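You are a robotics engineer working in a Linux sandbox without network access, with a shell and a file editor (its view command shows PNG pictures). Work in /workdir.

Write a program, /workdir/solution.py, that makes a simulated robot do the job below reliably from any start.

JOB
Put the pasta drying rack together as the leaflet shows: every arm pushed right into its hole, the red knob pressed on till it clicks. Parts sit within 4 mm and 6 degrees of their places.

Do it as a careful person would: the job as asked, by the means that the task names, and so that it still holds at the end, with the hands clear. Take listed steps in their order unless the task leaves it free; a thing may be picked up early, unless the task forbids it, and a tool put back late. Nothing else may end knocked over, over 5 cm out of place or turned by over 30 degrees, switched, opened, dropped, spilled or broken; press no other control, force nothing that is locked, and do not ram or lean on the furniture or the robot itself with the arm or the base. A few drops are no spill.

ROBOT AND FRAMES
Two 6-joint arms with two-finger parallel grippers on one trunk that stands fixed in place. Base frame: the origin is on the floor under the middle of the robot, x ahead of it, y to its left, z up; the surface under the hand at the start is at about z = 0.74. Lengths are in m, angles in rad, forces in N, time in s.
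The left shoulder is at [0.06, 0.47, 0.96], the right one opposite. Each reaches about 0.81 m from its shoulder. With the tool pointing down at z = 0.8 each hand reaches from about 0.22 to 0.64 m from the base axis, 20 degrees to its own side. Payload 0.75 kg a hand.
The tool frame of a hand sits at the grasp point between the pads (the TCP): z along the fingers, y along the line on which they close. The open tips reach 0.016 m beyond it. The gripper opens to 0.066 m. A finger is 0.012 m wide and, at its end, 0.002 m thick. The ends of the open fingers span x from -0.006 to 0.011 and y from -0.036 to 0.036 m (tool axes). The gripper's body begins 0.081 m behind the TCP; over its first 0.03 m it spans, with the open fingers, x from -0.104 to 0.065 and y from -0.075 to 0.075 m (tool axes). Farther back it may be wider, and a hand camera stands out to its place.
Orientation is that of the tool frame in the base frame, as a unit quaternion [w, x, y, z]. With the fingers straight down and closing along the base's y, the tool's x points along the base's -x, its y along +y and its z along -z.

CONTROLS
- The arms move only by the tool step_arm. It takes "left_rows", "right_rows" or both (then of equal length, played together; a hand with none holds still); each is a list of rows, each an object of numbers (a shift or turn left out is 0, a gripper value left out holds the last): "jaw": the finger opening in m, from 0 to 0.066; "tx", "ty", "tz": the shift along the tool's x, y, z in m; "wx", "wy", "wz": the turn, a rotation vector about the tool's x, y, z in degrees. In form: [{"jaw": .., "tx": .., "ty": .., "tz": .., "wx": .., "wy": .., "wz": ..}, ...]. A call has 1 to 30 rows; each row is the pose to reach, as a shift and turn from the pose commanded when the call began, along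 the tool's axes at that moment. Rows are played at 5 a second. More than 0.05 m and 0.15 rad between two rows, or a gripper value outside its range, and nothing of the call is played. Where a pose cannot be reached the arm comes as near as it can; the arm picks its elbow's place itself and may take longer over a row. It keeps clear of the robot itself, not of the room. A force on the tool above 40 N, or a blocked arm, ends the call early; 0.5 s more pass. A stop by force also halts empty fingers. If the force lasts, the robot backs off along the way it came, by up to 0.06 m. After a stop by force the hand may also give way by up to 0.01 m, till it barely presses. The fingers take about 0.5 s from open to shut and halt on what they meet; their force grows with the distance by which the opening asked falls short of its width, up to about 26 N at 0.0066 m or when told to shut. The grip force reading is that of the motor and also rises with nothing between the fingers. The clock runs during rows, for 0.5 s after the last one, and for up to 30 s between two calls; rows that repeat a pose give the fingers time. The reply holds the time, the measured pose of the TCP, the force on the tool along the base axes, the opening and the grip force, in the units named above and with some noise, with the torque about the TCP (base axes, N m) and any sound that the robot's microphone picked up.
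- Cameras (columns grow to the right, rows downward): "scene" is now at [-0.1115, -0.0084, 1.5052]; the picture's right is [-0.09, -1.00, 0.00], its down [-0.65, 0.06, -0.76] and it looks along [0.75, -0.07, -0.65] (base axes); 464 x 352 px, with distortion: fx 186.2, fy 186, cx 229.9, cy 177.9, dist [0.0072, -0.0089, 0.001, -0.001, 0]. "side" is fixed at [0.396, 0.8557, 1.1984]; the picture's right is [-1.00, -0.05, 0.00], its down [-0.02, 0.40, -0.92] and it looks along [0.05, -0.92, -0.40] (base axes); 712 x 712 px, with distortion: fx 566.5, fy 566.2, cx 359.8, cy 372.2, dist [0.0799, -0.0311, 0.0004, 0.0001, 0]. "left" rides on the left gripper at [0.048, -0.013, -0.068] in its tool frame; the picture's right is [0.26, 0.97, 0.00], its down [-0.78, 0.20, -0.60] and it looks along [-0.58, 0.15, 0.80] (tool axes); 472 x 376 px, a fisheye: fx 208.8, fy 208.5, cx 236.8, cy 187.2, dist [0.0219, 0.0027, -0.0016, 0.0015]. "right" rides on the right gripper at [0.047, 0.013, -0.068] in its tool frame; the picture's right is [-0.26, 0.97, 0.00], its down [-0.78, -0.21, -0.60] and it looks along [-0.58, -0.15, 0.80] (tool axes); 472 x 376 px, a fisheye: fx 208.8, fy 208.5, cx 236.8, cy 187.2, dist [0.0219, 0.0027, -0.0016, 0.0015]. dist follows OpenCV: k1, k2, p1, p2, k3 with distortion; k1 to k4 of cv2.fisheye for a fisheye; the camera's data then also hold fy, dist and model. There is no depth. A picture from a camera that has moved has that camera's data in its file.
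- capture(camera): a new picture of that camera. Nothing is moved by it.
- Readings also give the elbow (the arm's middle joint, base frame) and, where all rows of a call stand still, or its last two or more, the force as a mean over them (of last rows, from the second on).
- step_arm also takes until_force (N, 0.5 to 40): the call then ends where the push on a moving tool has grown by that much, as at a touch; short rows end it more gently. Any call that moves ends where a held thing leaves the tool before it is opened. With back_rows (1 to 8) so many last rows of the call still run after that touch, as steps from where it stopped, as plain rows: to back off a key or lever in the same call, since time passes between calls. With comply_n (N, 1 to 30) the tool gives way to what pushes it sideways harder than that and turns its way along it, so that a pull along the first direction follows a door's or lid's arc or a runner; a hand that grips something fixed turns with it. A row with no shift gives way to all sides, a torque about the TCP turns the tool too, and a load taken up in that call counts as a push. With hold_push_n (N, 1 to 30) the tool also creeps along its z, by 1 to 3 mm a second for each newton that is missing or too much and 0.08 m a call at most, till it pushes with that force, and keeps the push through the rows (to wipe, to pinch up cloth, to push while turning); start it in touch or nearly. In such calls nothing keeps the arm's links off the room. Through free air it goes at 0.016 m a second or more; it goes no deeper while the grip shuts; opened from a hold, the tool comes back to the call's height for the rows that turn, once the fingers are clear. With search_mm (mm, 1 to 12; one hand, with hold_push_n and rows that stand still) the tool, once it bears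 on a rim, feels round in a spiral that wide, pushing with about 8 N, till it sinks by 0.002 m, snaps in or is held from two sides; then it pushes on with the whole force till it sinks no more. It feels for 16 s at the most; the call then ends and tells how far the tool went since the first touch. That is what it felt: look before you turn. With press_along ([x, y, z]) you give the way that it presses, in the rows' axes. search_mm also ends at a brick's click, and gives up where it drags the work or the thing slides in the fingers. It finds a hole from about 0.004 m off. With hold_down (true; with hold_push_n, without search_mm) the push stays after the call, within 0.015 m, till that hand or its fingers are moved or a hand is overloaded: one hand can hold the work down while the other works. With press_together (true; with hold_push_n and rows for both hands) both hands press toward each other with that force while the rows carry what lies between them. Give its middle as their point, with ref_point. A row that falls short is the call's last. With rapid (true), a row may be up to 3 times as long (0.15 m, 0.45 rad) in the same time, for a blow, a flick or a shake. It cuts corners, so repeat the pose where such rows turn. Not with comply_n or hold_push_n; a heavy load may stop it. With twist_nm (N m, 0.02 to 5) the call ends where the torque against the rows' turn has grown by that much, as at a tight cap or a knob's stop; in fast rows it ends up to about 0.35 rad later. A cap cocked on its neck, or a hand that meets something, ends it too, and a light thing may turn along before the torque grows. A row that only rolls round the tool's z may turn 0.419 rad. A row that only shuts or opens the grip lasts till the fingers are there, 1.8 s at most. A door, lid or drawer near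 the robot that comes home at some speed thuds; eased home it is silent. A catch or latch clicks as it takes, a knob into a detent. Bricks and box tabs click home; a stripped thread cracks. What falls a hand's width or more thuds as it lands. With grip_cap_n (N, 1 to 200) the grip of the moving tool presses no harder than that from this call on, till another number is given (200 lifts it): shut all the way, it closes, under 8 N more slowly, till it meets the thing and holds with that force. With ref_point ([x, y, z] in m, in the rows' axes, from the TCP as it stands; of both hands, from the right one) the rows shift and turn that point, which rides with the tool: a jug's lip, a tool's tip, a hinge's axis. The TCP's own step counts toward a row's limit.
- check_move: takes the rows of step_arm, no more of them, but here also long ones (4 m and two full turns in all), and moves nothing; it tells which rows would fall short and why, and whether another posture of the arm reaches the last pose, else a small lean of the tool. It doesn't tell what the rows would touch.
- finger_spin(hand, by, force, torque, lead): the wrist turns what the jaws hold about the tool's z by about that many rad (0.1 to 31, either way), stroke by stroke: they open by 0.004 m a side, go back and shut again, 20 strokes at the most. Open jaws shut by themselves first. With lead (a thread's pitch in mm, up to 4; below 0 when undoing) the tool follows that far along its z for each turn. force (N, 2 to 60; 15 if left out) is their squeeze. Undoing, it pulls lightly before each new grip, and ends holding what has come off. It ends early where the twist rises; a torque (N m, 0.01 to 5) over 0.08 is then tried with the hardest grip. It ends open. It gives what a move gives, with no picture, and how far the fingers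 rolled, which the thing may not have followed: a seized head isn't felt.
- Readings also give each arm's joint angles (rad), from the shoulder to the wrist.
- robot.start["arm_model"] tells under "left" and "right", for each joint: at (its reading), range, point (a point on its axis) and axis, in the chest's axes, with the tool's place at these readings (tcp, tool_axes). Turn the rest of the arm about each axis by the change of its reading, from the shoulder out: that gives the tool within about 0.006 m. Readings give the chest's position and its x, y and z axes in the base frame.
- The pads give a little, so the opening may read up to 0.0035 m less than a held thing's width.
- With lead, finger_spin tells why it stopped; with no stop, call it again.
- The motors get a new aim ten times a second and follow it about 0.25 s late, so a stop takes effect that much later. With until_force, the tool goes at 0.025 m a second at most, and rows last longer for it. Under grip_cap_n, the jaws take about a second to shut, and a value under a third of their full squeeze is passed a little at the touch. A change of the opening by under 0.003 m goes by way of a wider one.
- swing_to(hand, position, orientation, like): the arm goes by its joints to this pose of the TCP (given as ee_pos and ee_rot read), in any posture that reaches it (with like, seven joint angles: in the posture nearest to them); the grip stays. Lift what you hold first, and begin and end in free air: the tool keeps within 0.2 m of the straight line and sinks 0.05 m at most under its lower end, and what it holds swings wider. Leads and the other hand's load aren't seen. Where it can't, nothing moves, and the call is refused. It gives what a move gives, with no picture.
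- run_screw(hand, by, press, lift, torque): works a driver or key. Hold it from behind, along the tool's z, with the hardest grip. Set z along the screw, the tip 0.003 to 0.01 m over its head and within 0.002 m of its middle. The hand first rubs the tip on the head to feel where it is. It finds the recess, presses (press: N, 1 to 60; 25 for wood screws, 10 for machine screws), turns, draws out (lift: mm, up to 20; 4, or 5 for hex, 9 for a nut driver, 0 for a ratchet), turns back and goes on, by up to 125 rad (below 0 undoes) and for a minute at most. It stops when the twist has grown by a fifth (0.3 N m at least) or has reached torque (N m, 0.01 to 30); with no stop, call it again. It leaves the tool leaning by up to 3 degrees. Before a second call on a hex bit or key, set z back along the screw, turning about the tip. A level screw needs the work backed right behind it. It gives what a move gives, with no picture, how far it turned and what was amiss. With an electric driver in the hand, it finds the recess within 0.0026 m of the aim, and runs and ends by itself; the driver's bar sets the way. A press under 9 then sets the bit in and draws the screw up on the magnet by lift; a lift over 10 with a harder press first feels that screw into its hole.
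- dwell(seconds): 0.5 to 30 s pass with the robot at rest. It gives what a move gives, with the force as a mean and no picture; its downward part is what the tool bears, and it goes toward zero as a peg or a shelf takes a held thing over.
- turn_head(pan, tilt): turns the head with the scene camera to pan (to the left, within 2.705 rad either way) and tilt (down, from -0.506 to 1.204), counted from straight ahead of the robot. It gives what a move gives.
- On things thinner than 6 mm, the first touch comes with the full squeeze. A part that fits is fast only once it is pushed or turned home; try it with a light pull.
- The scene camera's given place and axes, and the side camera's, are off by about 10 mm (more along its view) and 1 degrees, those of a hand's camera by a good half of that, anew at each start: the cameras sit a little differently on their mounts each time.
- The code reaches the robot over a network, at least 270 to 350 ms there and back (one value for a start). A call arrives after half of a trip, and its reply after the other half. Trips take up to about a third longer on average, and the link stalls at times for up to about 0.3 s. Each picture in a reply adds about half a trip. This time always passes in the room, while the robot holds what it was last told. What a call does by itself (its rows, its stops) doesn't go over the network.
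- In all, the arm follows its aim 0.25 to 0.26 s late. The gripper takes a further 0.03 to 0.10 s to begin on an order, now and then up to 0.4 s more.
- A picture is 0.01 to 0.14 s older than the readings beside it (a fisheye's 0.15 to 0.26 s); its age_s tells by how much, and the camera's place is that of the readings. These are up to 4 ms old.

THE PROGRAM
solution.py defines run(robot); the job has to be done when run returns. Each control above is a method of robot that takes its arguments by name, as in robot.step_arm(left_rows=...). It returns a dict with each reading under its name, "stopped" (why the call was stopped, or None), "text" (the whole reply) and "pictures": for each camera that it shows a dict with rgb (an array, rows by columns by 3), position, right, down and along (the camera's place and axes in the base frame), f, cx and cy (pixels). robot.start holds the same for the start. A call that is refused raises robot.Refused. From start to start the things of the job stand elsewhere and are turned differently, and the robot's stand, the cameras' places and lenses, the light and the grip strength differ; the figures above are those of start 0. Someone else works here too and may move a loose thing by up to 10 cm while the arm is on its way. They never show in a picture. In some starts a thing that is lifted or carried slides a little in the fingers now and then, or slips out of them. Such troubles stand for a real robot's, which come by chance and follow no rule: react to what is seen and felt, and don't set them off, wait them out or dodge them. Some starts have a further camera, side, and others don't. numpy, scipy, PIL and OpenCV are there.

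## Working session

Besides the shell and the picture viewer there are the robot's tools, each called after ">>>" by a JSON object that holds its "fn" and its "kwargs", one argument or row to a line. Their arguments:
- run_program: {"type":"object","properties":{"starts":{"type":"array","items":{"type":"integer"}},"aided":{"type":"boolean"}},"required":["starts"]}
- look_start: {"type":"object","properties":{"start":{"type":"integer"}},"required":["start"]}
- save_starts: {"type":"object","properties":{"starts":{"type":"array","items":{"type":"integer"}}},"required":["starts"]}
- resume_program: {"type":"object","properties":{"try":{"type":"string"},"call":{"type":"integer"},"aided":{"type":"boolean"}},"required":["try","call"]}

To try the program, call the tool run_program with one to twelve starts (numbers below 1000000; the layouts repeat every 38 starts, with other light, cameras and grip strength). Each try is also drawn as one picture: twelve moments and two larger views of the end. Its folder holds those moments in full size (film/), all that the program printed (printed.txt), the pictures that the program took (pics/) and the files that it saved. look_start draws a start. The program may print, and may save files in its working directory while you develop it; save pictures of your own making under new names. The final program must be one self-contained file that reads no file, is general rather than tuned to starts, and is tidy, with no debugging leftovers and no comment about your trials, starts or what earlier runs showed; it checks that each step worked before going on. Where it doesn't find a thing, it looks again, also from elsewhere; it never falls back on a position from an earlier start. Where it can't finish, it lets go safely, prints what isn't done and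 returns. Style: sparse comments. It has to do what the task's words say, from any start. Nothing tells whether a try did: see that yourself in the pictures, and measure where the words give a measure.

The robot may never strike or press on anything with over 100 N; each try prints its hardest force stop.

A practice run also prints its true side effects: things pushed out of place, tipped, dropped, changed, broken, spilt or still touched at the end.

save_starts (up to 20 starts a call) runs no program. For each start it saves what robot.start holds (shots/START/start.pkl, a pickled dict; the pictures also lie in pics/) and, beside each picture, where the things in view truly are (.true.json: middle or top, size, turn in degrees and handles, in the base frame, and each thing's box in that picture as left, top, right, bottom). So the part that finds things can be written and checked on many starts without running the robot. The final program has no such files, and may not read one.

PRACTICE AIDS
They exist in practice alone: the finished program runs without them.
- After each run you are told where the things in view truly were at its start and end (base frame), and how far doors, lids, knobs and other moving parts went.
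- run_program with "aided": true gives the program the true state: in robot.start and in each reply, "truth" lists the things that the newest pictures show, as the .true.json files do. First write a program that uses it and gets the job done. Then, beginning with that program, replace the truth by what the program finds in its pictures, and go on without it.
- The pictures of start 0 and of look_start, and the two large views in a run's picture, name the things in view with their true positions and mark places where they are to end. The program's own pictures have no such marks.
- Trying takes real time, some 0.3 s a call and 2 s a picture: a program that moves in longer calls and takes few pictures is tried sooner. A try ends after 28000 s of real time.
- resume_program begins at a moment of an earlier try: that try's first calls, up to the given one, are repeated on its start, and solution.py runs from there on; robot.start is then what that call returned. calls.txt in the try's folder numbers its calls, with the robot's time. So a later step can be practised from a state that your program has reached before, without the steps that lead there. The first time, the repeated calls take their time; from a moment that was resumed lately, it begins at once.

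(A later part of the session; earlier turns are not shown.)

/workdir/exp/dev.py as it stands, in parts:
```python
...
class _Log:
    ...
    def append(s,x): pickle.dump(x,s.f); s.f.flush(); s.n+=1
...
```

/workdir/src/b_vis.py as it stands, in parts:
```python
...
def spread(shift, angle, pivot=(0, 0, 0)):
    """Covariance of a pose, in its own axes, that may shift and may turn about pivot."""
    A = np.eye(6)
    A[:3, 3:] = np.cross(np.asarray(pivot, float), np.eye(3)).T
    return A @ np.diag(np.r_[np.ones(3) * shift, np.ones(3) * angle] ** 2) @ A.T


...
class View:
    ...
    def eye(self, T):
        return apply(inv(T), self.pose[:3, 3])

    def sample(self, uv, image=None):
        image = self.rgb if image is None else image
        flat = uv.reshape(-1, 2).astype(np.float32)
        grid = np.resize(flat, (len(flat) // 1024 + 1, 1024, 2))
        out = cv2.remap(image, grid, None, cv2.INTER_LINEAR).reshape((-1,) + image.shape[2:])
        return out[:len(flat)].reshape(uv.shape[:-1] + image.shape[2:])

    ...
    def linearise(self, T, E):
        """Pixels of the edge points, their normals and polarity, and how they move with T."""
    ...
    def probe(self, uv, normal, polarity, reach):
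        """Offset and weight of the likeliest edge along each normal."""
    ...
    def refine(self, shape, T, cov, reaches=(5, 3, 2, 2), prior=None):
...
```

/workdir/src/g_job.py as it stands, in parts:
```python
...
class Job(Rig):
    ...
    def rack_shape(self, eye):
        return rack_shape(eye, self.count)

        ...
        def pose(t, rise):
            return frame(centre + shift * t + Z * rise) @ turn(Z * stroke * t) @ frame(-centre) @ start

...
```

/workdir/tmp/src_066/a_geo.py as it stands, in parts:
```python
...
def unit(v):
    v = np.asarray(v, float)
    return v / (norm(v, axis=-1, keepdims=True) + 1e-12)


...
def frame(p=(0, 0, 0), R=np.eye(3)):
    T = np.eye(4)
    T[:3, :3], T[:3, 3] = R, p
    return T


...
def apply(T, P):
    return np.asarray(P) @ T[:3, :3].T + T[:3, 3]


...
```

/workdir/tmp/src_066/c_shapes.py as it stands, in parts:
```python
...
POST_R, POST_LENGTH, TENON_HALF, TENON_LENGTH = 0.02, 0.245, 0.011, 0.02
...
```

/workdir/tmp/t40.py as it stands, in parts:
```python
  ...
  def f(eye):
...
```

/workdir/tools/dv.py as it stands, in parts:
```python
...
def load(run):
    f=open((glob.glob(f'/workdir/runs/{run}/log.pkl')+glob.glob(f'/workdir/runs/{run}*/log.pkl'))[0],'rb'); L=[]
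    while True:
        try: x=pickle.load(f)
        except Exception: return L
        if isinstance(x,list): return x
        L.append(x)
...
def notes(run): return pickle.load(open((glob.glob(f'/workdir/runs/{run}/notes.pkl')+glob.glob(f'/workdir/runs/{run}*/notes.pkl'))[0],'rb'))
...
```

View /workdir/tmp/a.png

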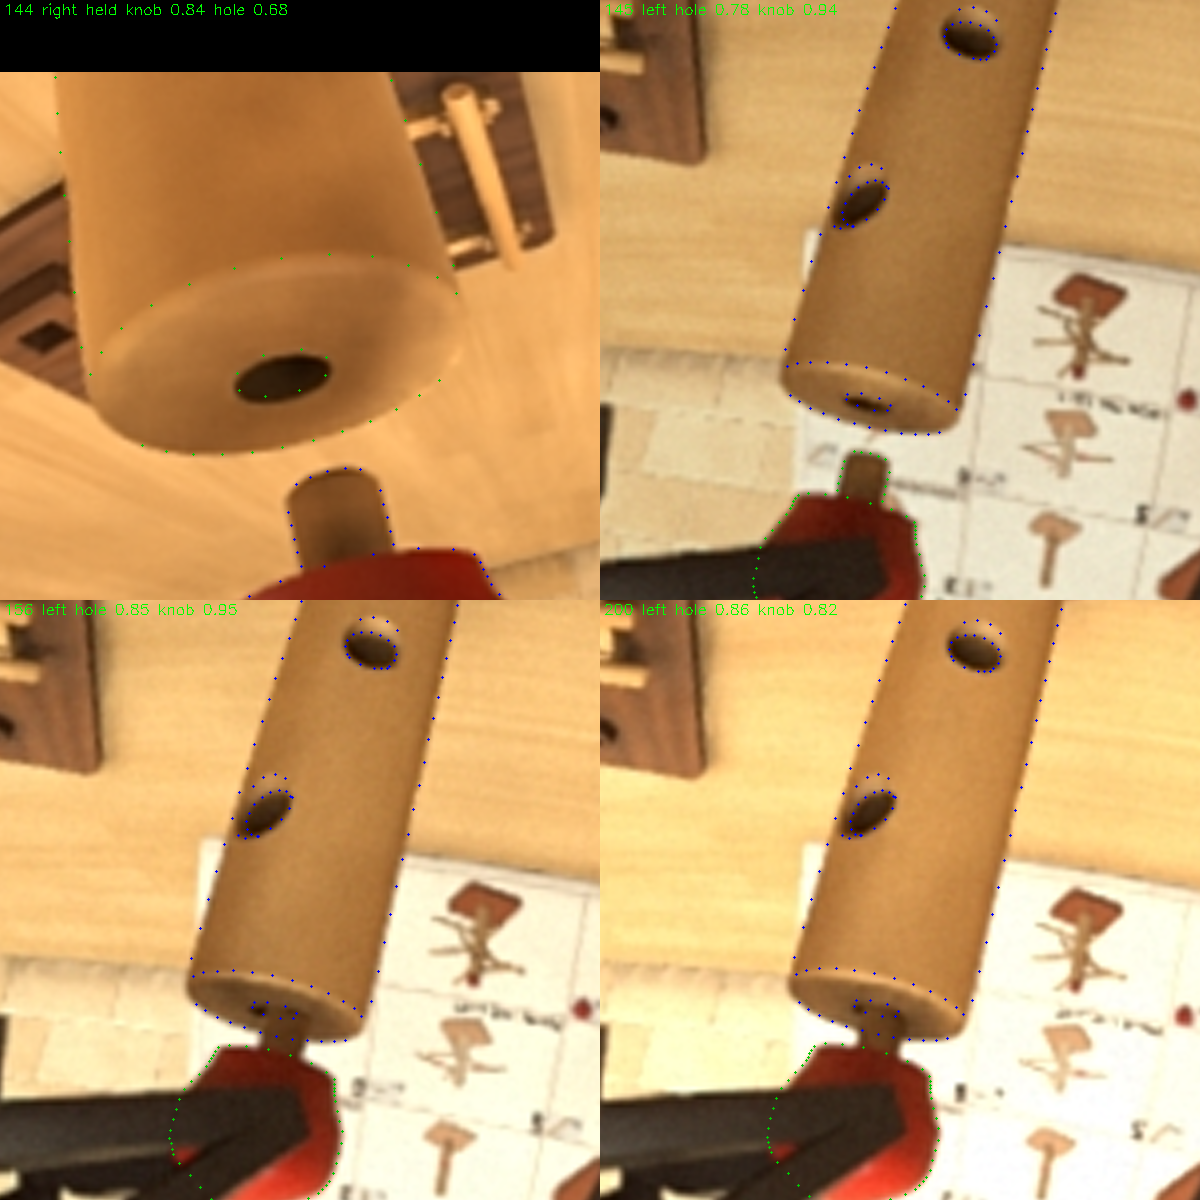

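```bash
cd /workdir && cat > tmp/r9.py <<'EOF'
exec(open('/workdir/tools/dv.py').read())
run='072_start1030'; L=load(run); N=notes(run)
shape=lambda eye: rack_shape(eye,0)
ims=[];lab=[]
for n in N:
    if n['tag'] in('rack','hole') and 128<n['call']<146 or n['tag']=='hole' and 385<n['call']<400:
        p=list(L[n['call']][2]['pictures'].values())[0]; v=View(p,n['cam']); v.free=np.unpackbits(n['free'])[:v.free.size].reshape(v.free.shape).astype(np.float32)
        T=n['T']; top=apply(T,Z*POST_LENGTH); ray=unit(top-v.pose[:3,3])
        out=[]
        for d in (-0.008,0,0.004,0.008,0.012,0.016):
            T0=frame(ray*d)@T; f=v.refine(shape,T0,spread(0.005,0.03,Z*0.2),(4,3,2,2)); out.append('%.0f:%.1f/%.2f'%(1000*(apply(f.pose,Z*POST_LENGTH)-top)@ray,f.score,f.share))
        print(n['call'],list(L[n['call']][2]['pictures'])[0],n['tag'],'%.2f'%n['share'],top,'dist %.3f'%norm(top-v.pose[:3,3]),' '.join(out))
        if n['call']==145:
            uv,normal,pol,J=v.linearise(T,shape(v.eye(T))); off,w,seen=v.probe(uv,normal,pol,4); print(np.c_[uv[:60:3],normal[:60:3,0],off[:60:3],w[:60:3]].round(1).T)
            k=52; s=np.arange(-5,5.1,1); print(v.sample(uv[k]+s[:,None]*normal[k]).round().T)
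            k=22; print(v.sample(uv[k]+s[:,None]*normal[k]).round().T)
EOF
python3 tmp/r9.py
```

```text
131 left rack 0.82 [0.46   0.0267 0.9912] dist 0.183 -0:64.8/0.82 -0:65.8/0.81 0:65.9/0.82 0:64.9/0.82 0:62.8/0.82 0:60.5/0.81
134 left rack 0.77 [0.4582 0.0302 0.9918] dist 0.175 -0:51.3/0.77 0:52.8/0.78 0:52.3/0.77 0:51.8/0.78 0:49.6/0.77 0:46.6/0.76
137 left rack 0.80 [0.4599 0.0266 0.9915] dist 0.182 -0:60.9/0.80 0:62.5/0.80 0:62.3/0.80 0:61.0/0.79 0:59.8/0.80 1:56.7/0.82
142 left hole 0.83 [0.4596 0.0266 0.9914] dist 0.183 -0:66.5/0.83 -0:67.6/0.83 -0:67.4/0.83 0:66.2/0.83 0:64.9/0.83 0:62.5/0.83
141 right hole 0.73 [0.4567 0.0215 0.9912] dist 0.101 -2:9.3/0.63 0:12.0/0.70 0:12.5/0.72 1:11.6/0.72 1:8.6/0.66 2:7.0/0.65
145 left hole 0.78 [0.459  0.0268 0.9916] dist 0.182 -0:59.7/0.78 -0:60.8/0.78 0:60.9/0.78 0:59.7/0.78 0:58.8/0.78 0:55.4/0.77
[[258.1 254.9 251.3 247.3 243.  238.3 233.2 227.6 221.6 215.3 288.5 286.6 284.4 282.  279.3 276.2 272.7 268.8 264.4 259.5]
 [-32.7 -24.6 -15.5  -5.3   6.2  19.2  33.9  50.4  69.   89.5 -24.1 -15.7  -6.3   4.3  16.1  29.4  44.4  61.2  80.  100.8]
 [ -0.9  -0.9  -0.9  -0.9  -0.9  -0.9  -0.9  -0.9  -1.   -1.   -1.   -1.   -1.   -1.   -1.   -1.   -1.   -1.   -1.   -1. ]
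 [  0.    0.    0.    0.    0.   -0.   -0.1   0.   -0.7  -0.3   0.    0.    0.    1.    0.    0.1   0.    0.    0.1   0.2]
 [  0.    0.    0.    0.    1.    1.    1.    1.    1.    1.    0.    0.    0.    1.    1.    1.    1.    1.    1.    1. ]]
[[223. 220. 218. 219. 217. 199. 163. 144. 144. 148. 151.]
 [176. 173. 173. 174. 173. 154. 115.  94.  94.  98. 102.]
 [111. 110. 110. 111. 111.  95.  63.  45.  43.  47.  49.]]
[[164. 154. 150. 149. 158. 187. 213. 222. 224. 223. 222.]
 [113. 103.  99.  99. 109. 140. 168. 177. 179. 179. 179.]
 [ 60.  52.  48.  46.  53.  80. 104. 110. 113. 112. 113.]]
144 right hole 0.68 [0.4569 0.0202 0.9914] dist 0.092 -1:11.2/0.59 -0:16.9/0.68 0:16.6/0.69 0:15.5/0.68 7:6.9/0.47 8:5.7/0.46
389 left hole 0.71 [0.4583 0.0293 0.9912] dist 0.176 -0:44.5/0.71 0:45.8/0.71 0:45.4/0.71 0:44.3/0.71 0:42.8/0.71 0:40.7/0.71
388 right hole 0.68 [0.4569 0.0227 0.991 ] dist 0.111 -0:12.6/0.67 -0:13.9/0.67 0:13.7/0.68 0:12.8/0.68 0:11.2/0.67 4:4.7/0.49
392 left hole 0.73 [0.4583 0.0293 0.9911] dist 0.175 -0:47.7/0.74 -0:47.7/0.73 0:47.4/0.73 0:46.3/0.73 0:44.6/0.73 0:42.3/0.73
391 right hole 0.83 [0.4565 0.0223 0.9911] dist 0.098 -0:20.1/0.83 -0:21.8/0.83 0:21.6/0.84 0:20.7/0.83 4:5.9/0.47 8:-0.2/0.33
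```

```bash
cd /workdir && cat build.sh && wc -l src/*.py
```

```text
#!/bin/sh
# usage: build.sh [experiment]
if [ -n "$1" ]; then cat src/*.py exp/dev.py exp/$1.py > solution.py; else cat src/*.py > solution.py; fi
python -m py_compile solution.py
   94 src/a_geo.py
  226 src/b_vis.py
  157 src/c_shapes.py
  128 src/c_tones.py
  161 src/d_arm.py
  265 src/e_rig.py
  253 src/f_joint.py
  714 src/g_job.py
   14 src/z_run.py
 2012 total
```

```bash
cd /workdir && cat src/g_job.py
```

```text
# ---------------------------------------------------------------- the job

TRIES = 10
MAKESHIFT = 15  # the cost of a grasp that serves only to lay a part down better
HOME = np.array([0.465, 0])
SEAT, CROWN = frame(-Z * TENON_LENGTH), frame(Z * (POST_LENGTH - PEG_LENGTH - PEG_END))
FACING = {"left": 105 * DEG, "right": -105 * DEG}
ALL_ROUND = np.arange(24) * 15 * DEG
FOOT_VIEWS = (0, 55, 0.36), (-45, 50, 0.3), (0, 30, 0.3), (45, 45, 0.3), (20, 70, 0.28)
FROM_ABOVE = [aim(*angles * DEG)
              for angles in lattice(range(0, 360, 15), (47, 58, 72, 88), (-25, 0, 25, 155, 180, 205))]


@dataclass
class Spot:
    """Where a part seems to be."""
    name: str
    pose: np.ndarray


def cheapest(options):
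    return min(options, key=lambda option: option[0])


def grasps(part, pose):
    """Ways to take the part, as cost, the part's pose, and the tool's pose in the part's frame."""
    standing = pose[2, 2] > 0.9
    if part is KNOB and not standing:
        for R in FROM_ABOVE:
            G, slope = frame(R=pose[:3, :3].T @ R), abs(R[2, 1])
            cost = 2 * abs(G[2, 1]) + 3 * slope + 2 * max(G[2, 2] - 0.3, 0) + 10 * (abs(G[2, 1]) > 0.55)
            yield cost, pose, G @ frame(-PAD - Z * (0.005 + 0.02 * slope))
        return
    if part is DOWEL:
        heights, angles = (0.015, 0.005, 0.025), (45, 55, 65)
    elif part is STRAY:
        heights, angles = (0, 0.012, -0.012, 0.024, -0.024), (75, 65, 85, 55)
    elif standing:
        heights, angles = (0.2 if part is POST else 0.001,), (145, 135, 125, 155, 115, 105, 95)
    else:
        heights, angles = (0.15, 0.18, 0.12, 0.225, 0.04), (125, 115, 135, 105, 95, 145, 85, 75, 60, 45)
    back = 0.005 if part is KNOB else 0.003
    ends, roll = ((np.eye(4),), 0) if part in (POST, KNOB) else ((np.eye(4), DOWN), np.pi)
    for end, height, (rank, angle) in itertools.product(ends, heights, enumerate(angles)):
        T, off = pose @ end, abs(height - heights[0])
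        for way in ALL_ROUND if standing else heading(-T[2]) + np.array([0, -15, 15] if part is POST else [0]) * DEG:
            G = frame(Z * height) @ turn(Z * way) @ turn(Y * angle * DEG) @ turn(Z * roll)
            yield 0.1 * rank + 25 * off + MAKESHIFT * (off > 0.05), T, G @ frame(-PAD - Z * back)


def entry(part, H, G):
    return [H @ frame(Z * d) @ inv(part.tip) @ G for d in (-0.055 if part is POST else -0.035, 0, part.depth + 0.012)]


def vantage(target, azimuth, elevation, distance):
    """The tool's pose that shows target just clear of the fingertips."""
    R = aim(azimuth, elevation + 19 * DEG)
    return frame(target - distance * aim(azimuth, elevation)[:, 2], R) @ frame([-0.048, 0, 0.068])


class Job(Rig):
    def __init__(self, robot):
        super().__init__(robot)
        self.skew, self.foot, self.rack, self.count = np.zeros(3), None, None, 0
        self.scene, self.old_streaks, self.pan, self.crowned = None, 0, None, False
        self.spots, self.vacated, self.tried, self.tries = {}, [], [], 0

    def holder(self):
        return next((arm for arm in self.arms if arm.part), None)

    def park(self, *arms):
        for arm in sorted(arms or self.arms, key=lambda arm: -arm.pose[2, 3]):
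            T = frame(np.array([0.33, -0.44, 1.13]) * arm.flip, aim(0, 55 * DEG))
            if norm(gap(arm.pose, T)[:3]) > 0.03:
                arm.travel(arm.inverse(T)[0][0, 0])

    def prepare(self):
        for arm in self.arms:
            arm.rise()
        self.park()
        for arm in self.arms:
            arm.grip(OPEN)
            if self.tries:
                arm.slide(arm.pose @ turn(X * 0.12 * (self.tries - 4.5)))
            if arm.mount is None and not arm.calibrate():
                raise Trouble(f"the {arm.side} camera doesn't show its fingers")

    # -------------------------------------------------------- looking

    def register(self):
        """Measures the errors of the joints' readings and of the head camera by looking at the foot from many sides."""
        self.skew, sights = np.zeros(3), []
        self.survey()
        posts = [spot.pose[1, 3] for spot in self.spots[POST][:1]]
        for arm in self.arms[::-1] if posts and posts[0] > self.foot[1, 3] else self.arms:
            for azimuth, elevation, distance in FOOT_VIEWS:
                centre = self.foot[:3, 3]
                with suppress(Trouble):
                    self.watch(arm, centre, heading(centre - arm.shoulder) + azimuth * DEG, elevation * DEG, distance)
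                    sights.append((arm, arm.q, inv(arm.forward(arm.q)) @ self.see_foot(arm, True)[1]))
            self.park()
        if min(sum(sight[0] is arm for sight in sights) for arm in self.arms) < 2:
            raise Unseen("the foot wasn't seen often enough")

        def misfit(x):
            foot = frame([x[12], x[13], 0]) @ self.foot @ turn(Z * x[14])
            errors = dict(zip(self.arms, (x[:6], x[6:12])))
            gaps = [gap(foot, arm.forward(q + errors[arm]) @ T) / np.repeat([0.002, 0.012], 3) for arm, q, T in sights]
            return np.concatenate(gaps + [x[:12] / np.tile([0.03, 0.012, 0.015, 0.05, 0.035, 0.035], 2)])

        fit = least_squares(misfit, np.zeros(15), loss="soft_l1", x_scale=0.01)
        if np.abs(fit.fun).max() > 6:
            raise Trouble("the looks at the foot don't agree")
        for arm, error in zip(self.arms, (fit.x[:6], fit.x[6:12])):
            arm.error = arm.error + error
        self.skew += np.r_[fit.x[12:14], 0]

    def overview(self, pan=0):
        if pan != self.pan:
            self.call("turn_head", pan=pan, tilt=0.85)
            self.pan = pan
        view = View(self.picture("scene"))
        view.pose = frame(self.skew) @ view.pose
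        return Overview(view)

    def other_views(self):
        yield from (self.overview(pan) for pan in (0.5, -0.5))
        for arm, x in itertools.product(self.arms, (0.4, 0.65)):
            target = np.array([x, -0.2, TABLE]) * arm.flip
            with suppress(Trouble):
                self.watch(arm, target, heading(target - arm.shoulder), 60 * DEG, 0.38)
                scene = Overview(arm.look())
                self.park()
                yield scene

    def seek(self, name):
        """Places of a thing that haven't failed twice, looking from elsewhere if the head shows none."""
        for scene in itertools.chain([self.scene], self.other_views()):
            found = [T for T in scene.find(name, self.known()) if self.failures(T) < 2]
            if found:
                return found
        self.tried.clear()
        raise Unseen(f"no {name} was found")

    def survey(self):
        """Finds where everything is, roughly, from the head camera."""
        self.park()
        self.scene = self.overview()
        self.slabs = [(T, (0.155, 0.095)) for T in self.scene.boards]
        self.bodies = {f"rails {k}": placed(T, RAILS) for k, T in enumerate(self.scene.boards)}
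        if self.rack is not None:
            self.note_rack(self.rack)
        for part, used in ((POST, self.rack is not None), (DOWEL, self.count == len(HOLES)), (KNOB, self.crowned)):
            held = part is not DOWEL and any(arm.part is part for arm in self.arms)
            self.note_spots(part, [] if used or held else self.scene.find(part.name, NOTHING))
        if self.missing():
            self.scene.old_streaks = self.old_streaks
        else:
            self.old_streaks = cv2.dilate(self.scene.streaks, np.ones((3, 3)))
        self.note_spots(STRAY, self.scene.strays(self.known()) if self.missing() else [])
        self.foot = self.seek("foot")[0]
        self.slabs.insert(0, (self.foot, (FOOT_HALF, FOOT_HALF)))
        if self.rack is not None and norm(self.foot[:2, 3] - self.rack[:2, 3]) > 0.02:
            self.note_rack(frame(np.r_[self.foot[:2, 3], self.rack[2, 3]], self.rack[:3, :3]))

    def note_spots(self, part, poses):
        self.spots[part] = [Spot(f"{part.name} {k}", T) for k, T in enumerate(poses)]
        wide = part.balls + [0, 0, 0, 0.008 * (part is KNOB)]
        for spot in self.spots[part][:len(HOLES) if part is DOWEL else 1]:
            self.bodies[spot.name] = placed(spot.pose, wide)

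    def known(self):
        return np.vstack([NOTHING] + [balls + [0, 0, 0, 0.01 * (name == "rack")]
                                      for name, balls in self.bodies.items() if not name.startswith("stray")])

    def missing(self):
        """Whether an arm is neither in the rack, nor in a rest, nor in a hand."""
        return self.rack is not None and self.count + len(self.spots[DOWEL]) + bool(self.holder()) < len(HOLES)

    def promising(self, part):
        return any(self.failures(spot.pose) < 2 for spot in self.spots[part])

    def candidates(self, part):
        if not self.promising(part):
            self.note_spots(part, self.seek(part.name))
        return self.spots[part]

    def failures(self, T):
        return sum(norm(T[:3, 3] - p) < 0.025 for p in self.tried)

    def correct(self, shift, near, radius):
        """Moves the things round near by the error that a closer look has shown."""
        for name, balls in self.bodies.items():
            if name != "rack" and norm(balls[:, :3].mean(0) - near) < radius:
                self.bodies[name] = balls + np.r_[shift, 0]
        self.slabs = [(frame(shift * (norm(T[:3, 3] - near) < radius)) @ T, half) for T, half in self.slabs]

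    def note_rack(self, T):
        self.rack = T
        arms = [placed(H, rod(Z * 0.005, -Z * 0.117, 0.007)) for H in HOLES[:self.count]]
        knob = [placed(CROWN, KNOB.balls)] * self.crowned
        self.bodies["rack"] = placed(T, np.vstack([POST.balls] + arms + knob))

    def rack_shape(self, eye):
        return rack_shape(eye, self.count)

    def see_rack(self, arm, yaw=0.06):
        view = arm.look()
        T = view.search(self.rack_shape, self.rack, view.doubt(self.rack, 0.01, yaw)).pose
        fit = locate(view, self.rack_shape, *view.whirl(self.rack_shape, T, 6), "rack")
        self.note_rack(view.upright(fit.pose, FOOT_TOP - TENON_LENGTH))
        return fit.pose

    def see_site(self, arm):
        seen = self.see_rack(arm)
        return self.rack, seen

    def recognise(self, view, part, T):
        if part is POST:
            lying = T[2, 2] < 0.9
            cov = view.doubt(T, 0.02) + spread(0, [0.08, 0.08, 0], Z * 0.12) * lying
            T = locate(view, plain_post_shape, T, cov, "post", True).pose
            ways = [T, T @ frame(Z * (POST_LENGTH + TENON_LENGTH)) @ DOWN] if lying else [T]
            best = max((view.whirl(post_shape, T) for T in ways), key=lambda way: view.refine(post_shape, *way).score)
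            return locate(view, post_shape, *best, "post").pose
        if part is KNOB:
            ball = view.search(knob_shape, T, view.doubt(T, 0.012, 0.05) + spread(0.003, 0)).pose
            return respun(locate(view, knob_shape, *view.tumble(knob_shape, ball), "knob").pose, T)
        cov = view.doubt(T, 0.012, 0.05) + spread([0.008, 0.008, 0.015], [0.08, 0.08, 0]) * (part is STRAY)
        return respun(locate(view, part.loose_shape, T, cov, part.name, True).pose, T)

    def watch(self, arm, target, azimuth, elevation, distance, keep_off=NOTHING):
        """Takes the camera as near to the wanted view of target as it can get with room to spare."""
        tilts = [e for e in np.arange(-30, 41, 10) * DEG if e >= 0 or elevation + e > 28 * DEG]
        changes = lattice(np.arange(-60, 61, 10) * DEG, tilts, distance * np.array([0, 0.14, 0.28]))
        poses = [[vantage(target, azimuth + a, elevation + e, distance + d)] for a, e, d in changes]
        q, ease = (np.concatenate(x) for x in zip(arm.ease(poses, 0), arm.ease(poses, 1)))
        q, cost = q[ease > 0.04, 0], (np.tile(np.abs(changes) @ [1, 1.2, 8], 2) - ease)[ease > 0.04]
        self.bodies["other hand"] = keep_off
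        try:
            room = self.room(arm, q, OPEN, ignore=("other arm",)) if len(q) else np.zeros(0)
            if not (room > 0.012).any():
                raise Trouble(f"the {arm.side} hand has nowhere to look from")
            cost += 60 * (0.03 - room).clip(0) + 100 * (room <= 0.012) + 0.04 * np.abs(q - arm.q).sum(1)
        finally:
            del self.bodies["other hand"]
        if arm.elbow_room(q[cost.argmin()]) < 0.04:
            self.park(self.other(arm))
        arm.travel(q[cost.argmin()], OPEN)

    # -------------------------------------------------------- taking and leaving

    def entries(self, arm, part, G, holes):
        """For each way into a hole: its cost, and the postures along it."""
        q, ease = arm.ease([entry(part, H, G) for _, H in holes])
        # Gripped steeply, a dowel shows its own hand too little of the post at the low holes.
        blind = (part is DOWEL and holes[0][1][2, 3] < 0.89) * 4 * max(0.68 - G[2, 2], 0)
        cost = np.array([cost for cost, _ in holes]) + blind - 3 * ease + 0.15 * np.abs(q[:, 1, 3])
        return cost + 100 * (ease < 0.04) + 100 * awkward(part, G), q

    def plan(self, arm, part, spot, holes):
        """The best grasp that the arm can reach and bring to a hole: cost, part's pose, grasp, posture before it."""
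        options = list(grasps(part, spot.pose))
        q, ease = arm.ease([[T @ G @ frame(-Z * 0.04), T @ G, frame(Z * 0.05) @ T @ G] for _, T, G in options])
        best, fallen = (100, None, None, None), part is POST and spot.pose[2, 2] < 0.9
        variety = np.random.default_rng(self.tries).random(len(options)) * 0.4 * (self.tries > 1)
        for k in np.flatnonzero(ease > 0.04):
            cost, T, G = options[k]
            cost += 0.15 * abs(q[k, 1, 3]) - 3 * ease[k] + variety[k]
            if holes:
                limit = 5 if part is KNOB else MAKESHIFT if fallen else 200
                cost += min(self.entries(arm, part, G, holes)[0].min(), limit)
            if cost < best[0]:
                room = self.room(arm, q[k], part.jaw, ignore=(spot.name, "other arm")).min()
                off_rack = spacing(arm.body(q[k], part.jaw), self.bodies.get("rack", NOTHING)).min()
                cost += 60 * max(0.004 - room, 0) + 100 * (room < -0.012) + 10 * max(0.04 - off_rack, 0)
                best = cheapest([best, (cost, T, G, q[k, 0])])
        return best

    def close_on(self, arm, part, shape, T, G):
        """Homes in on the part from a little way off, and grips it."""
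        for far in (True, False):
            view = arm.look()
            pose = locate(view, shape, T, view.doubt(T, 0.002), part.name, far).pose
            T = pose if part is POST else respun(pose, T)
            if far:
                arm.slide(T @ G @ frame(-Z * (0.022 if part is STRAY else 0.015)))
        if part is STRAY:
            arm.touch(T @ G)
        else:
            arm.slide(T @ G)
            arm.settle(T @ G, 0.0015, 3)
        held = inv(arm.pose) @ T
        arm.clasp(part.width, part is not POST)
        if not -0.006 < arm.width - part.width < 0.003:
            self.let_go(arm, part)
            raise Trouble(f"the fingers missed the {part.name}")
< truncated lines 298-413 >
...flip[1], elevation, distance,
                       np.vstack(arm.body(q[k], arm.width, arm.load)))
            site, seen = see(watcher)
        arm.travel(q[k, 0])
        return watcher, site, seen, inv(site) @ H

    def see_foot(self, arm, learn=False):
        view = arm.look()
        fit = locate(view, foot_shape, self.foot, view.doubt(self.foot, 0.02, 0.07), "foot", True)
        foot = view.upright(fit.pose, FOOT_TOP)
        if learn:
            shift = foot[:3, 3] - self.foot[:3, 3]
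            self.skew = self.skew + shift
            self.correct(shift, foot[:3, 3], np.inf)
        self.foot = foot
        return foot, fit.pose

    def work_place(self):
        """The place for the foot that suits both arms best, with a clear way to it and room to turn."""
        start = self.foot[:3, 3]
        places = lattice(np.arange(0.38, 0.6, 0.01), np.arange(-0.14, 0.15, 0.01), [FOOT_TOP])
        ways = start + (places - start)[:, None] * np.linspace(0.3, 1, 8)[:, None]
        room = {f"board {k}": norm((np.abs(apply(inv(T), ways)[..., :2]) - half).clip(0), axis=2)
                for k, (T, half) in enumerate(self.slabs[1:])}
        room.update({name: norm(ways[..., None, :2] - balls[:, :2], axis=3).min(2) - 0.02
                     for name, balls in self.bodies.items() if name != "rack"})
        cost = norm((places[:, :2] - HOME) * [1.5, 1], axis=1)
        cost += 10 * (0.126 - np.min([*room.values(), np.ones(ways.shape[:2])], 0)).clip(0).max(1)
        lasting = [r[:, -1] for name, r in room.items() if not name.startswith("post")]
        return places[np.argmin(cost + 0.5 * (0.17 - np.min([*lasting, np.ones(len(places))], 0)).clip(0))]

    def astray(self):
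        return (self.work_place() - self.rack[:3, 3]) * [1, 1, 0]

    def place_foot(self):
        """Slides the foot until the head sees it where both hands can work at it."""
        self.survey()
        for _ in range(3):
            shift = self.work_place() - self.foot[:3, 3]
            if self.holder() or norm(shift) < 0.04:
                return
            self.draw_foot(shift)
            self.survey()

    def draw_foot(self, shift):
        """Slides the foot by the fingertips in its socket, if a hand has room for that."""
        choices = []
        for arm, pitch, swerve in itertools.product(self.arms, (75, 65, 55, 45), (0, -25, 25, -50, 50)):
            R = aim(heading(self.foot[:3, 3] - arm.shoulder) + swerve * DEG, pitch * DEG)
            T = frame(self.foot[:3, 3] - Z * 0.009, R) @ frame([-PAD[0], 0, -0.016])
            q, ease = arm.ease([[frame(s) @ T for s in (Z * 0.06, Z * 0, shift / 2, shift, shift + Z * 0.04)]])
            room = spacing(arm.body(q[0], 0), self.known()).min()
            cost = 0.01 * (abs(swerve) - pitch) + 0.3 * (pitch < 50) - 2 * ease[0] + 40 * max(0.04 - room, 0)
            choices.append((cost + 100 * (ease[0] < 0.04 or room < 0.015), arm, T))
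        cost, arm, T = cheapest(choices)
        if cost > 50:
            return
        G = inv(self.foot) @ T
        arm.travel(arm.inverse(frame(Z * 0.06) @ T)[0][0, 0], OPEN)
        T = self.see_foot(arm)[1] @ G
        arm.grip(0)
        arm.slide(frame(Z * 0.02) @ T)
        arm.settle(frame(Z * 0.018) @ T, 0.002)
        arm.slide(T, step=0.005, free=False)
        arm.slide(frame(shift + unit(shift) * 0.008) @ T, step=0.005, free=False)
        arm.slide(frame(-unit(shift) * 0.003) @ arm.pose, frame(Z * 0.05) @ arm.pose, free=False)
        arm.grip(OPEN)

    def sockets(self):
        """The four ways the post fits the foot; those that face the first hole to a hand cost least."""
        return [(0.4 * min(abs(wrap(heading(T[:, 0]) - way)) for way in FACING.values()), T @ DOWN)
                for T in (self.foot @ Q for Q in QUARTERS)]

    def set_post(self):
        self.place_foot()
        arm = self.holder() or self.fetch_any(POST, self.sockets())
        watcher, site, seen, hole = self.bring(arm, self.sockets, self.see_foot, 100 * DEG, 35 * DEG, 0.165)
        joint = Joint(arm, watcher, foot_shape, site, seen, hole)
        if not joint.drive(joint.enter()):
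            joint.back_off(0.03)
            raise Trouble("the post wouldn't go right in")
        self.let_go(arm, POST)
        self.bodies["post"] = placed(site @ hole @ DOWN @ SEAT, POST.balls)
        seat = joint.last @ hole @ DOWN @ SEAT
        x = gap(seat, locate(watcher.look(), self.rack_shape, seat, spread(0.005, 0.04), "post", True).pose)
        if abs(x[2]) > 0.004 or norm(x[:2]) > 0.007:
            raise Trouble("the post isn't down in the foot")
        self.note_rack(site @ hole @ DOWN @ SEAT)

    def turn_rack(self, angle):
        """Turns the rack by the top of its post, as far as one stroke allows, and walks it toward its place."""
        options, tracks, height = [], [], 0.231 if self.count > 6 else 0.224
        for share, (rank, pitch), way in itertools.product((1, 0.7, 0.5, 0.3), enumerate((50, 40, 60)), ALL_ROUND):
            G = turn(Z * way) @ frame([-0.004, 0, height], aim(0, pitch * DEG)) @ frame(-PAD)
            stroke = angle * share + np.sign(angle) * 5 * DEG
            track = [self.rack @ turn(Z * a) @ G for a in np.linspace(0, stroke, 9)]
            tracks.append([frame(Z * 0.02) @ track[0] @ frame(-Z * 0.06)] + track + [track[-1] @ frame(-Z * 0.05)])
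            options.append((2 * (1 - share) + 0.1 * rank, G, stroke))
        choices = []
        for arm in (arm for arm in self.arms if not arm.part):
            q, ease = arm.ease(tracks)
            choices += [(options[k][0] - 2 * ease[k] + 0.1 * np.abs(q[k, :, 3]).max(), arm, q[k, 0], *options[k][1:])
                        for k in np.flatnonzero(ease > 0.1)]
        if not choices:
            raise Trouble("the rack is out of reach")
        _, arm, q, G, stroke = cheapest(choices)
        arm.travel(q, OPEN)
        T = self.see_rack(arm)
        arm.slide(T @ G @ frame(-Z * 0.035))
        self.close_on(arm, POST, self.rack_shape, T, G)
        start, centre, astray = arm.pose, (arm.pose @ inv(G))[:3, 3], self.astray()
        shift = unit(astray) * min(norm(astray), 0.012 * abs(stroke))

        def pose(t, rise):
            return frame(centre + shift * t + Z * rise) @ turn(Z * stroke * t) @ frame(-centre) @ start

        # Rising as it turns, the tenon takes weight off the foot; else the post would slip between the pads.
        rise, eased = 0.002 + min(0.008 * abs(stroke), 0.01), 1 - 3 * DEG / abs(stroke)
        try:
            arm.slide(*[pose(t, 0.002 + (rise - 0.002) * t) for t in np.linspace(0, 1, 25)],
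                      *[pose(eased, rise * t) for t in (1, 0.5, 0, 0)], free=False)
        finally:
            made = rotvec(arm.pose @ inv(start))[2]
            followed = np.sign(made) * max(abs(made) - 3 * DEG, 0)
            self.note_rack(frame(shift * made / stroke) @ self.rack @ turn(Z * followed))
            self.let_go(arm, POST)
        self.see_rack(arm, 0.12)

    def needed_turn(self, arm, i):
        """How far to turn the rack so that the arm can work at hole i."""
        G = inv(arm.held) if arm.part else next(grasps(DOWEL, frame(R=aim(0, 0))))[2]
        off = wrap(FACING[arm.side] - heading(-(self.rack @ HOLES[i])[:, 2]))
        angles = np.r_[0, off + np.arange(-40, 41, 5) * DEG]
        ease = arm.ease([entry(DOWEL, self.rack @ turn(Z * a) @ HOLES[i], G) for a in angles])[1]
        if abs(off) < 28 * DEG and ease[0] > 0.1:
            return 0
        near = np.minimum(np.minimum(ease[1:-2], ease[2:-1]), ease[3:])
        angle = angles[2:-1][np.argmax(near - 0.25 * np.abs(angles[2:-1] - off))]
        return angle if abs(angle) > 8 * DEG else 0

    def face(self, arm, i):
        for k in range(10):
            angle = self.needed_turn(arm, i)
            if not angle and (arm.part or k > 4 or norm(self.astray() * [1.5, 1, 0]) < 0.06):
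                return
            self.turn_rack(angle or np.pi / 2)
            self.park()
        raise Trouble("the rack wouldn't turn")

    def bores(self, i):
        return [(0, self.rack @ HOLES[i])]

    def fetch_dowel(self, i):
        options, spots = [], self.candidates(DOWEL)
        for arm in self.arms:
            angle = self.needed_turn(arm, i)
            holes = [(0, self.rack @ turn(Z * angle) @ HOLES[i])]
            for spot in spots:
                cost = self.plan(arm, DOWEL, spot, holes)[0] + abs(angle) + 3 * self.failures(spot.pose)
                options.append((cost, arm, spot))
        cost, arm, spot = cheapest(options)
        if cost > 50:
            self.tried += [spot.pose[:3, 3] for spot in spots]
            raise Trouble("no loose arm is within reach")
        self.face(arm, i)
        self.fetch(arm, DOWEL, spot, self.bores(i))
        return arm

    def insert_dowel(self, i):
        arm = self.holder() or self.fetch_dowel(i)
        if awkward(arm.part, inv(arm.held)):
            raise Stuck("the arm sits badly in the fingers")
        if self.entries(arm, DOWEL, inv(arm.held), self.bores(i))[0][0] > 50 or self.tries > 1:
            self.face(arm, i)
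        watcher, site, seen, hole = self.bring(arm, partial(self.bores, i), self.see_site, 80 * DEG, 8 * DEG, 0.15)
        joint = Joint(arm, watcher, partial(rack_shape, count=i), site, seen, hole)
        joint.stroke(joint.enter())
        self.count = i + 1
        self.note_rack(self.rack)
        self.let_go(arm, DOWEL)

    def gauge(self, arm, i):
        """How deep arm i sits in its hole, and its pose."""
        view = arm.look()
        H = locate(view, self.rack_shape, self.rack, view.doubt(self.rack, 0.008, 0.06), "rack", True).pose @ HOLES[i]
        cov = spread([0.0015, 0.0015, 0.008], [0.05, 0.02, 0.01], Z * 0.06)
        T = locate(view, DOWEL.sunk_shape, H @ frame(Z * (0.022 - DOWEL_HALF)), cov, f"arm {i + 1}", True).pose
        return apply(inv(H) @ T, Z * DOWEL_HALF)[2], respun(T, H)

    def seat_dowel(self, i):
        """Measures arm i from where it can be gripped, and strokes it on while it stands proud."""
        T, options = self.rack @ HOLES[i] @ frame(Z * (HOLE_DEPTH - DOWEL_HALF)), []
        for arm, angle in itertools.product(self.arms, (45, 55, 65)):
            G = turn(Y * angle * DEG) @ turn(Z * np.pi) @ frame(-PAD)
            back = 0.05 + 0.01 * (self.tries % 3)
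            q, ease = arm.ease([[T @ G @ frame(-Z * back), T @ G, T @ frame(Z * 0.015) @ G]])
            options.append((norm(q[0, 0] - arm.q) + 0.05 * angle + 100 * (ease[0] < 0.02), arm, G, q[0, 0]))
        cost, arm, G, q = cheapest(options)
        if cost > 50:
            raise Trouble(f"arm {i + 1} is out of reach")
        arm.travel(q, DOWEL.jaw)
        for aside in (0, 0.001, -0.001):
            depth, T = self.gauge(arm, i)
            if depth > 0.0271 - 0.0003 * min(self.tries, 5):
                return
            T = T @ frame(Y * aside)
            arm.slide(T @ G @ frame(-Z * 0.015))
            arm.settle(T @ G)
            arm.grip(DOWEL.width + 0.007)
            arm.grip(0, 1)
            with suppress(Trouble):
                arm.nudge(*np.outer(np.linspace(0.002, HOLE_DEPTH + 0.014 - depth, 9), T[:3, 2]))
            self.let_go(arm, DOWEL)
        raise Trouble(f"arm {i + 1} wouldn't go right in")

    def set_dowel(self, i):
        self.survey()
        worth_seeking = self.promising(STRAY) or (not self.promising(DOWEL) and self.tries % 2)
        if self.missing() and not self.holder() and worth_seeking:
            self.put_back(self.fetch_any(STRAY, []))
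            self.survey()
        if self.count == i or len(self.spots[DOWEL]) > 7 - i:
            self.count = i
            self.insert_dowel(i)
        self.seat_dowel(i)

    def crowns(self):
        return [(0, self.rack @ frame(Z * POST_LENGTH) @ turn(Z * a) @ DOWN) for a in ALL_ROUND]

    def press_knob(self):
        arm = self.holder() or self.fetch_any(KNOB, self.crowns())
        watcher, site, seen, hole = self.bring(arm, self.crowns, self.see_site, 105 * DEG, 15 * DEG, 0.145)
        joint = Joint(arm, watcher, self.rack_shape, site, seen, hole)
        joint.enter()
        if not joint.press():
            raise Trouble("the knob didn't click")
        self.crowned = True
        self.note_rack(self.rack)
        self.let_go(arm, KNOB)
        return watcher

    def set_knob(self):
        self.survey()
        if self.crowned:
            watcher = self.arms[self.tries % 2]
            top = apply(self.rack, Z * POST_LENGTH)
            self.watch(watcher, top, heading(top - watcher.shoulder), 20 * DEG, 0.16)
        else:
            watcher = self.press_knob()
        view = watcher.look()
        crown = locate(view, self.rack_shape, self.rack, view.doubt(self.rack, 0.01, 0.06), "rack", True).pose @ CROWN
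        knob = locate(view, KNOB.sunk_shape, crown, spread([0.001, 0.001, 0.004], 0.03), "knob on the post", True).pose
        if gap(crown, knob)[2] > 0.005:
            raise Trouble("the knob stands proud")

    # -------------------------------------------------------- carrying on after trouble

    def withdraw(self, arm):
        """Takes a hand that is close to something a little way up or back, whichever gives more room."""
        poses = [frame(Z * up) @ arm.pose @ frame(-Z * back)
                 for up, back in ((0, 0), (0.03, 0.03), (0, 0.04), (0.04, 0))]
        ways = [(T, arm.trace([T], arm.q)) for T in poses]
        rooms = [(min(self.room(arm, q, arm.width, arm.load)[0], 0.03), T) for T, q in ways if q is not None]
        T = max(rooms, key=lambda option: option[0], default=(0, poses[0]))[1]
        if T is not poses[0]:
            arm.slide(T)

    def recover(self, trouble):
        for arm in self.arms:
            if arm.part and arm.width < arm.part.width - 0.007:
                arm.part = None
            with suppress(Trouble):
                if not arm.part:
                    arm.grip(max(arm.width, DOWEL.jaw))
                self.withdraw(arm)
        if self.holder() and (isinstance(trouble, Stuck) or self.tries == 3):
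            with suppress(Trouble):
                self.put_back(self.holder())
        if self.tries == 4:
            self.tried.clear()

    def attempt(self, step):
        for self.tries in range(TRIES):
            try:
                return step()
            except (Trouble, ValueError) as trouble:
                self.recover(trouble)
                if self.tries == TRIES - 1:
                    raise Trouble(trouble)

    def stand_clear(self):
        if self.holder():
            self.put_back(self.holder())
        self.park()

    def agenda(self):
        steps = {"readying the hands": self.prepare, "finding the foot": self.register,
                 "placing the foot": self.place_foot, "fitting the post": self.set_post}
        steps.update({f"fitting arm {i + 1}": partial(self.set_dowel, i) for i in range(len(HOLES))})
        return {**steps, "pressing on the knob": self.set_knob}
```

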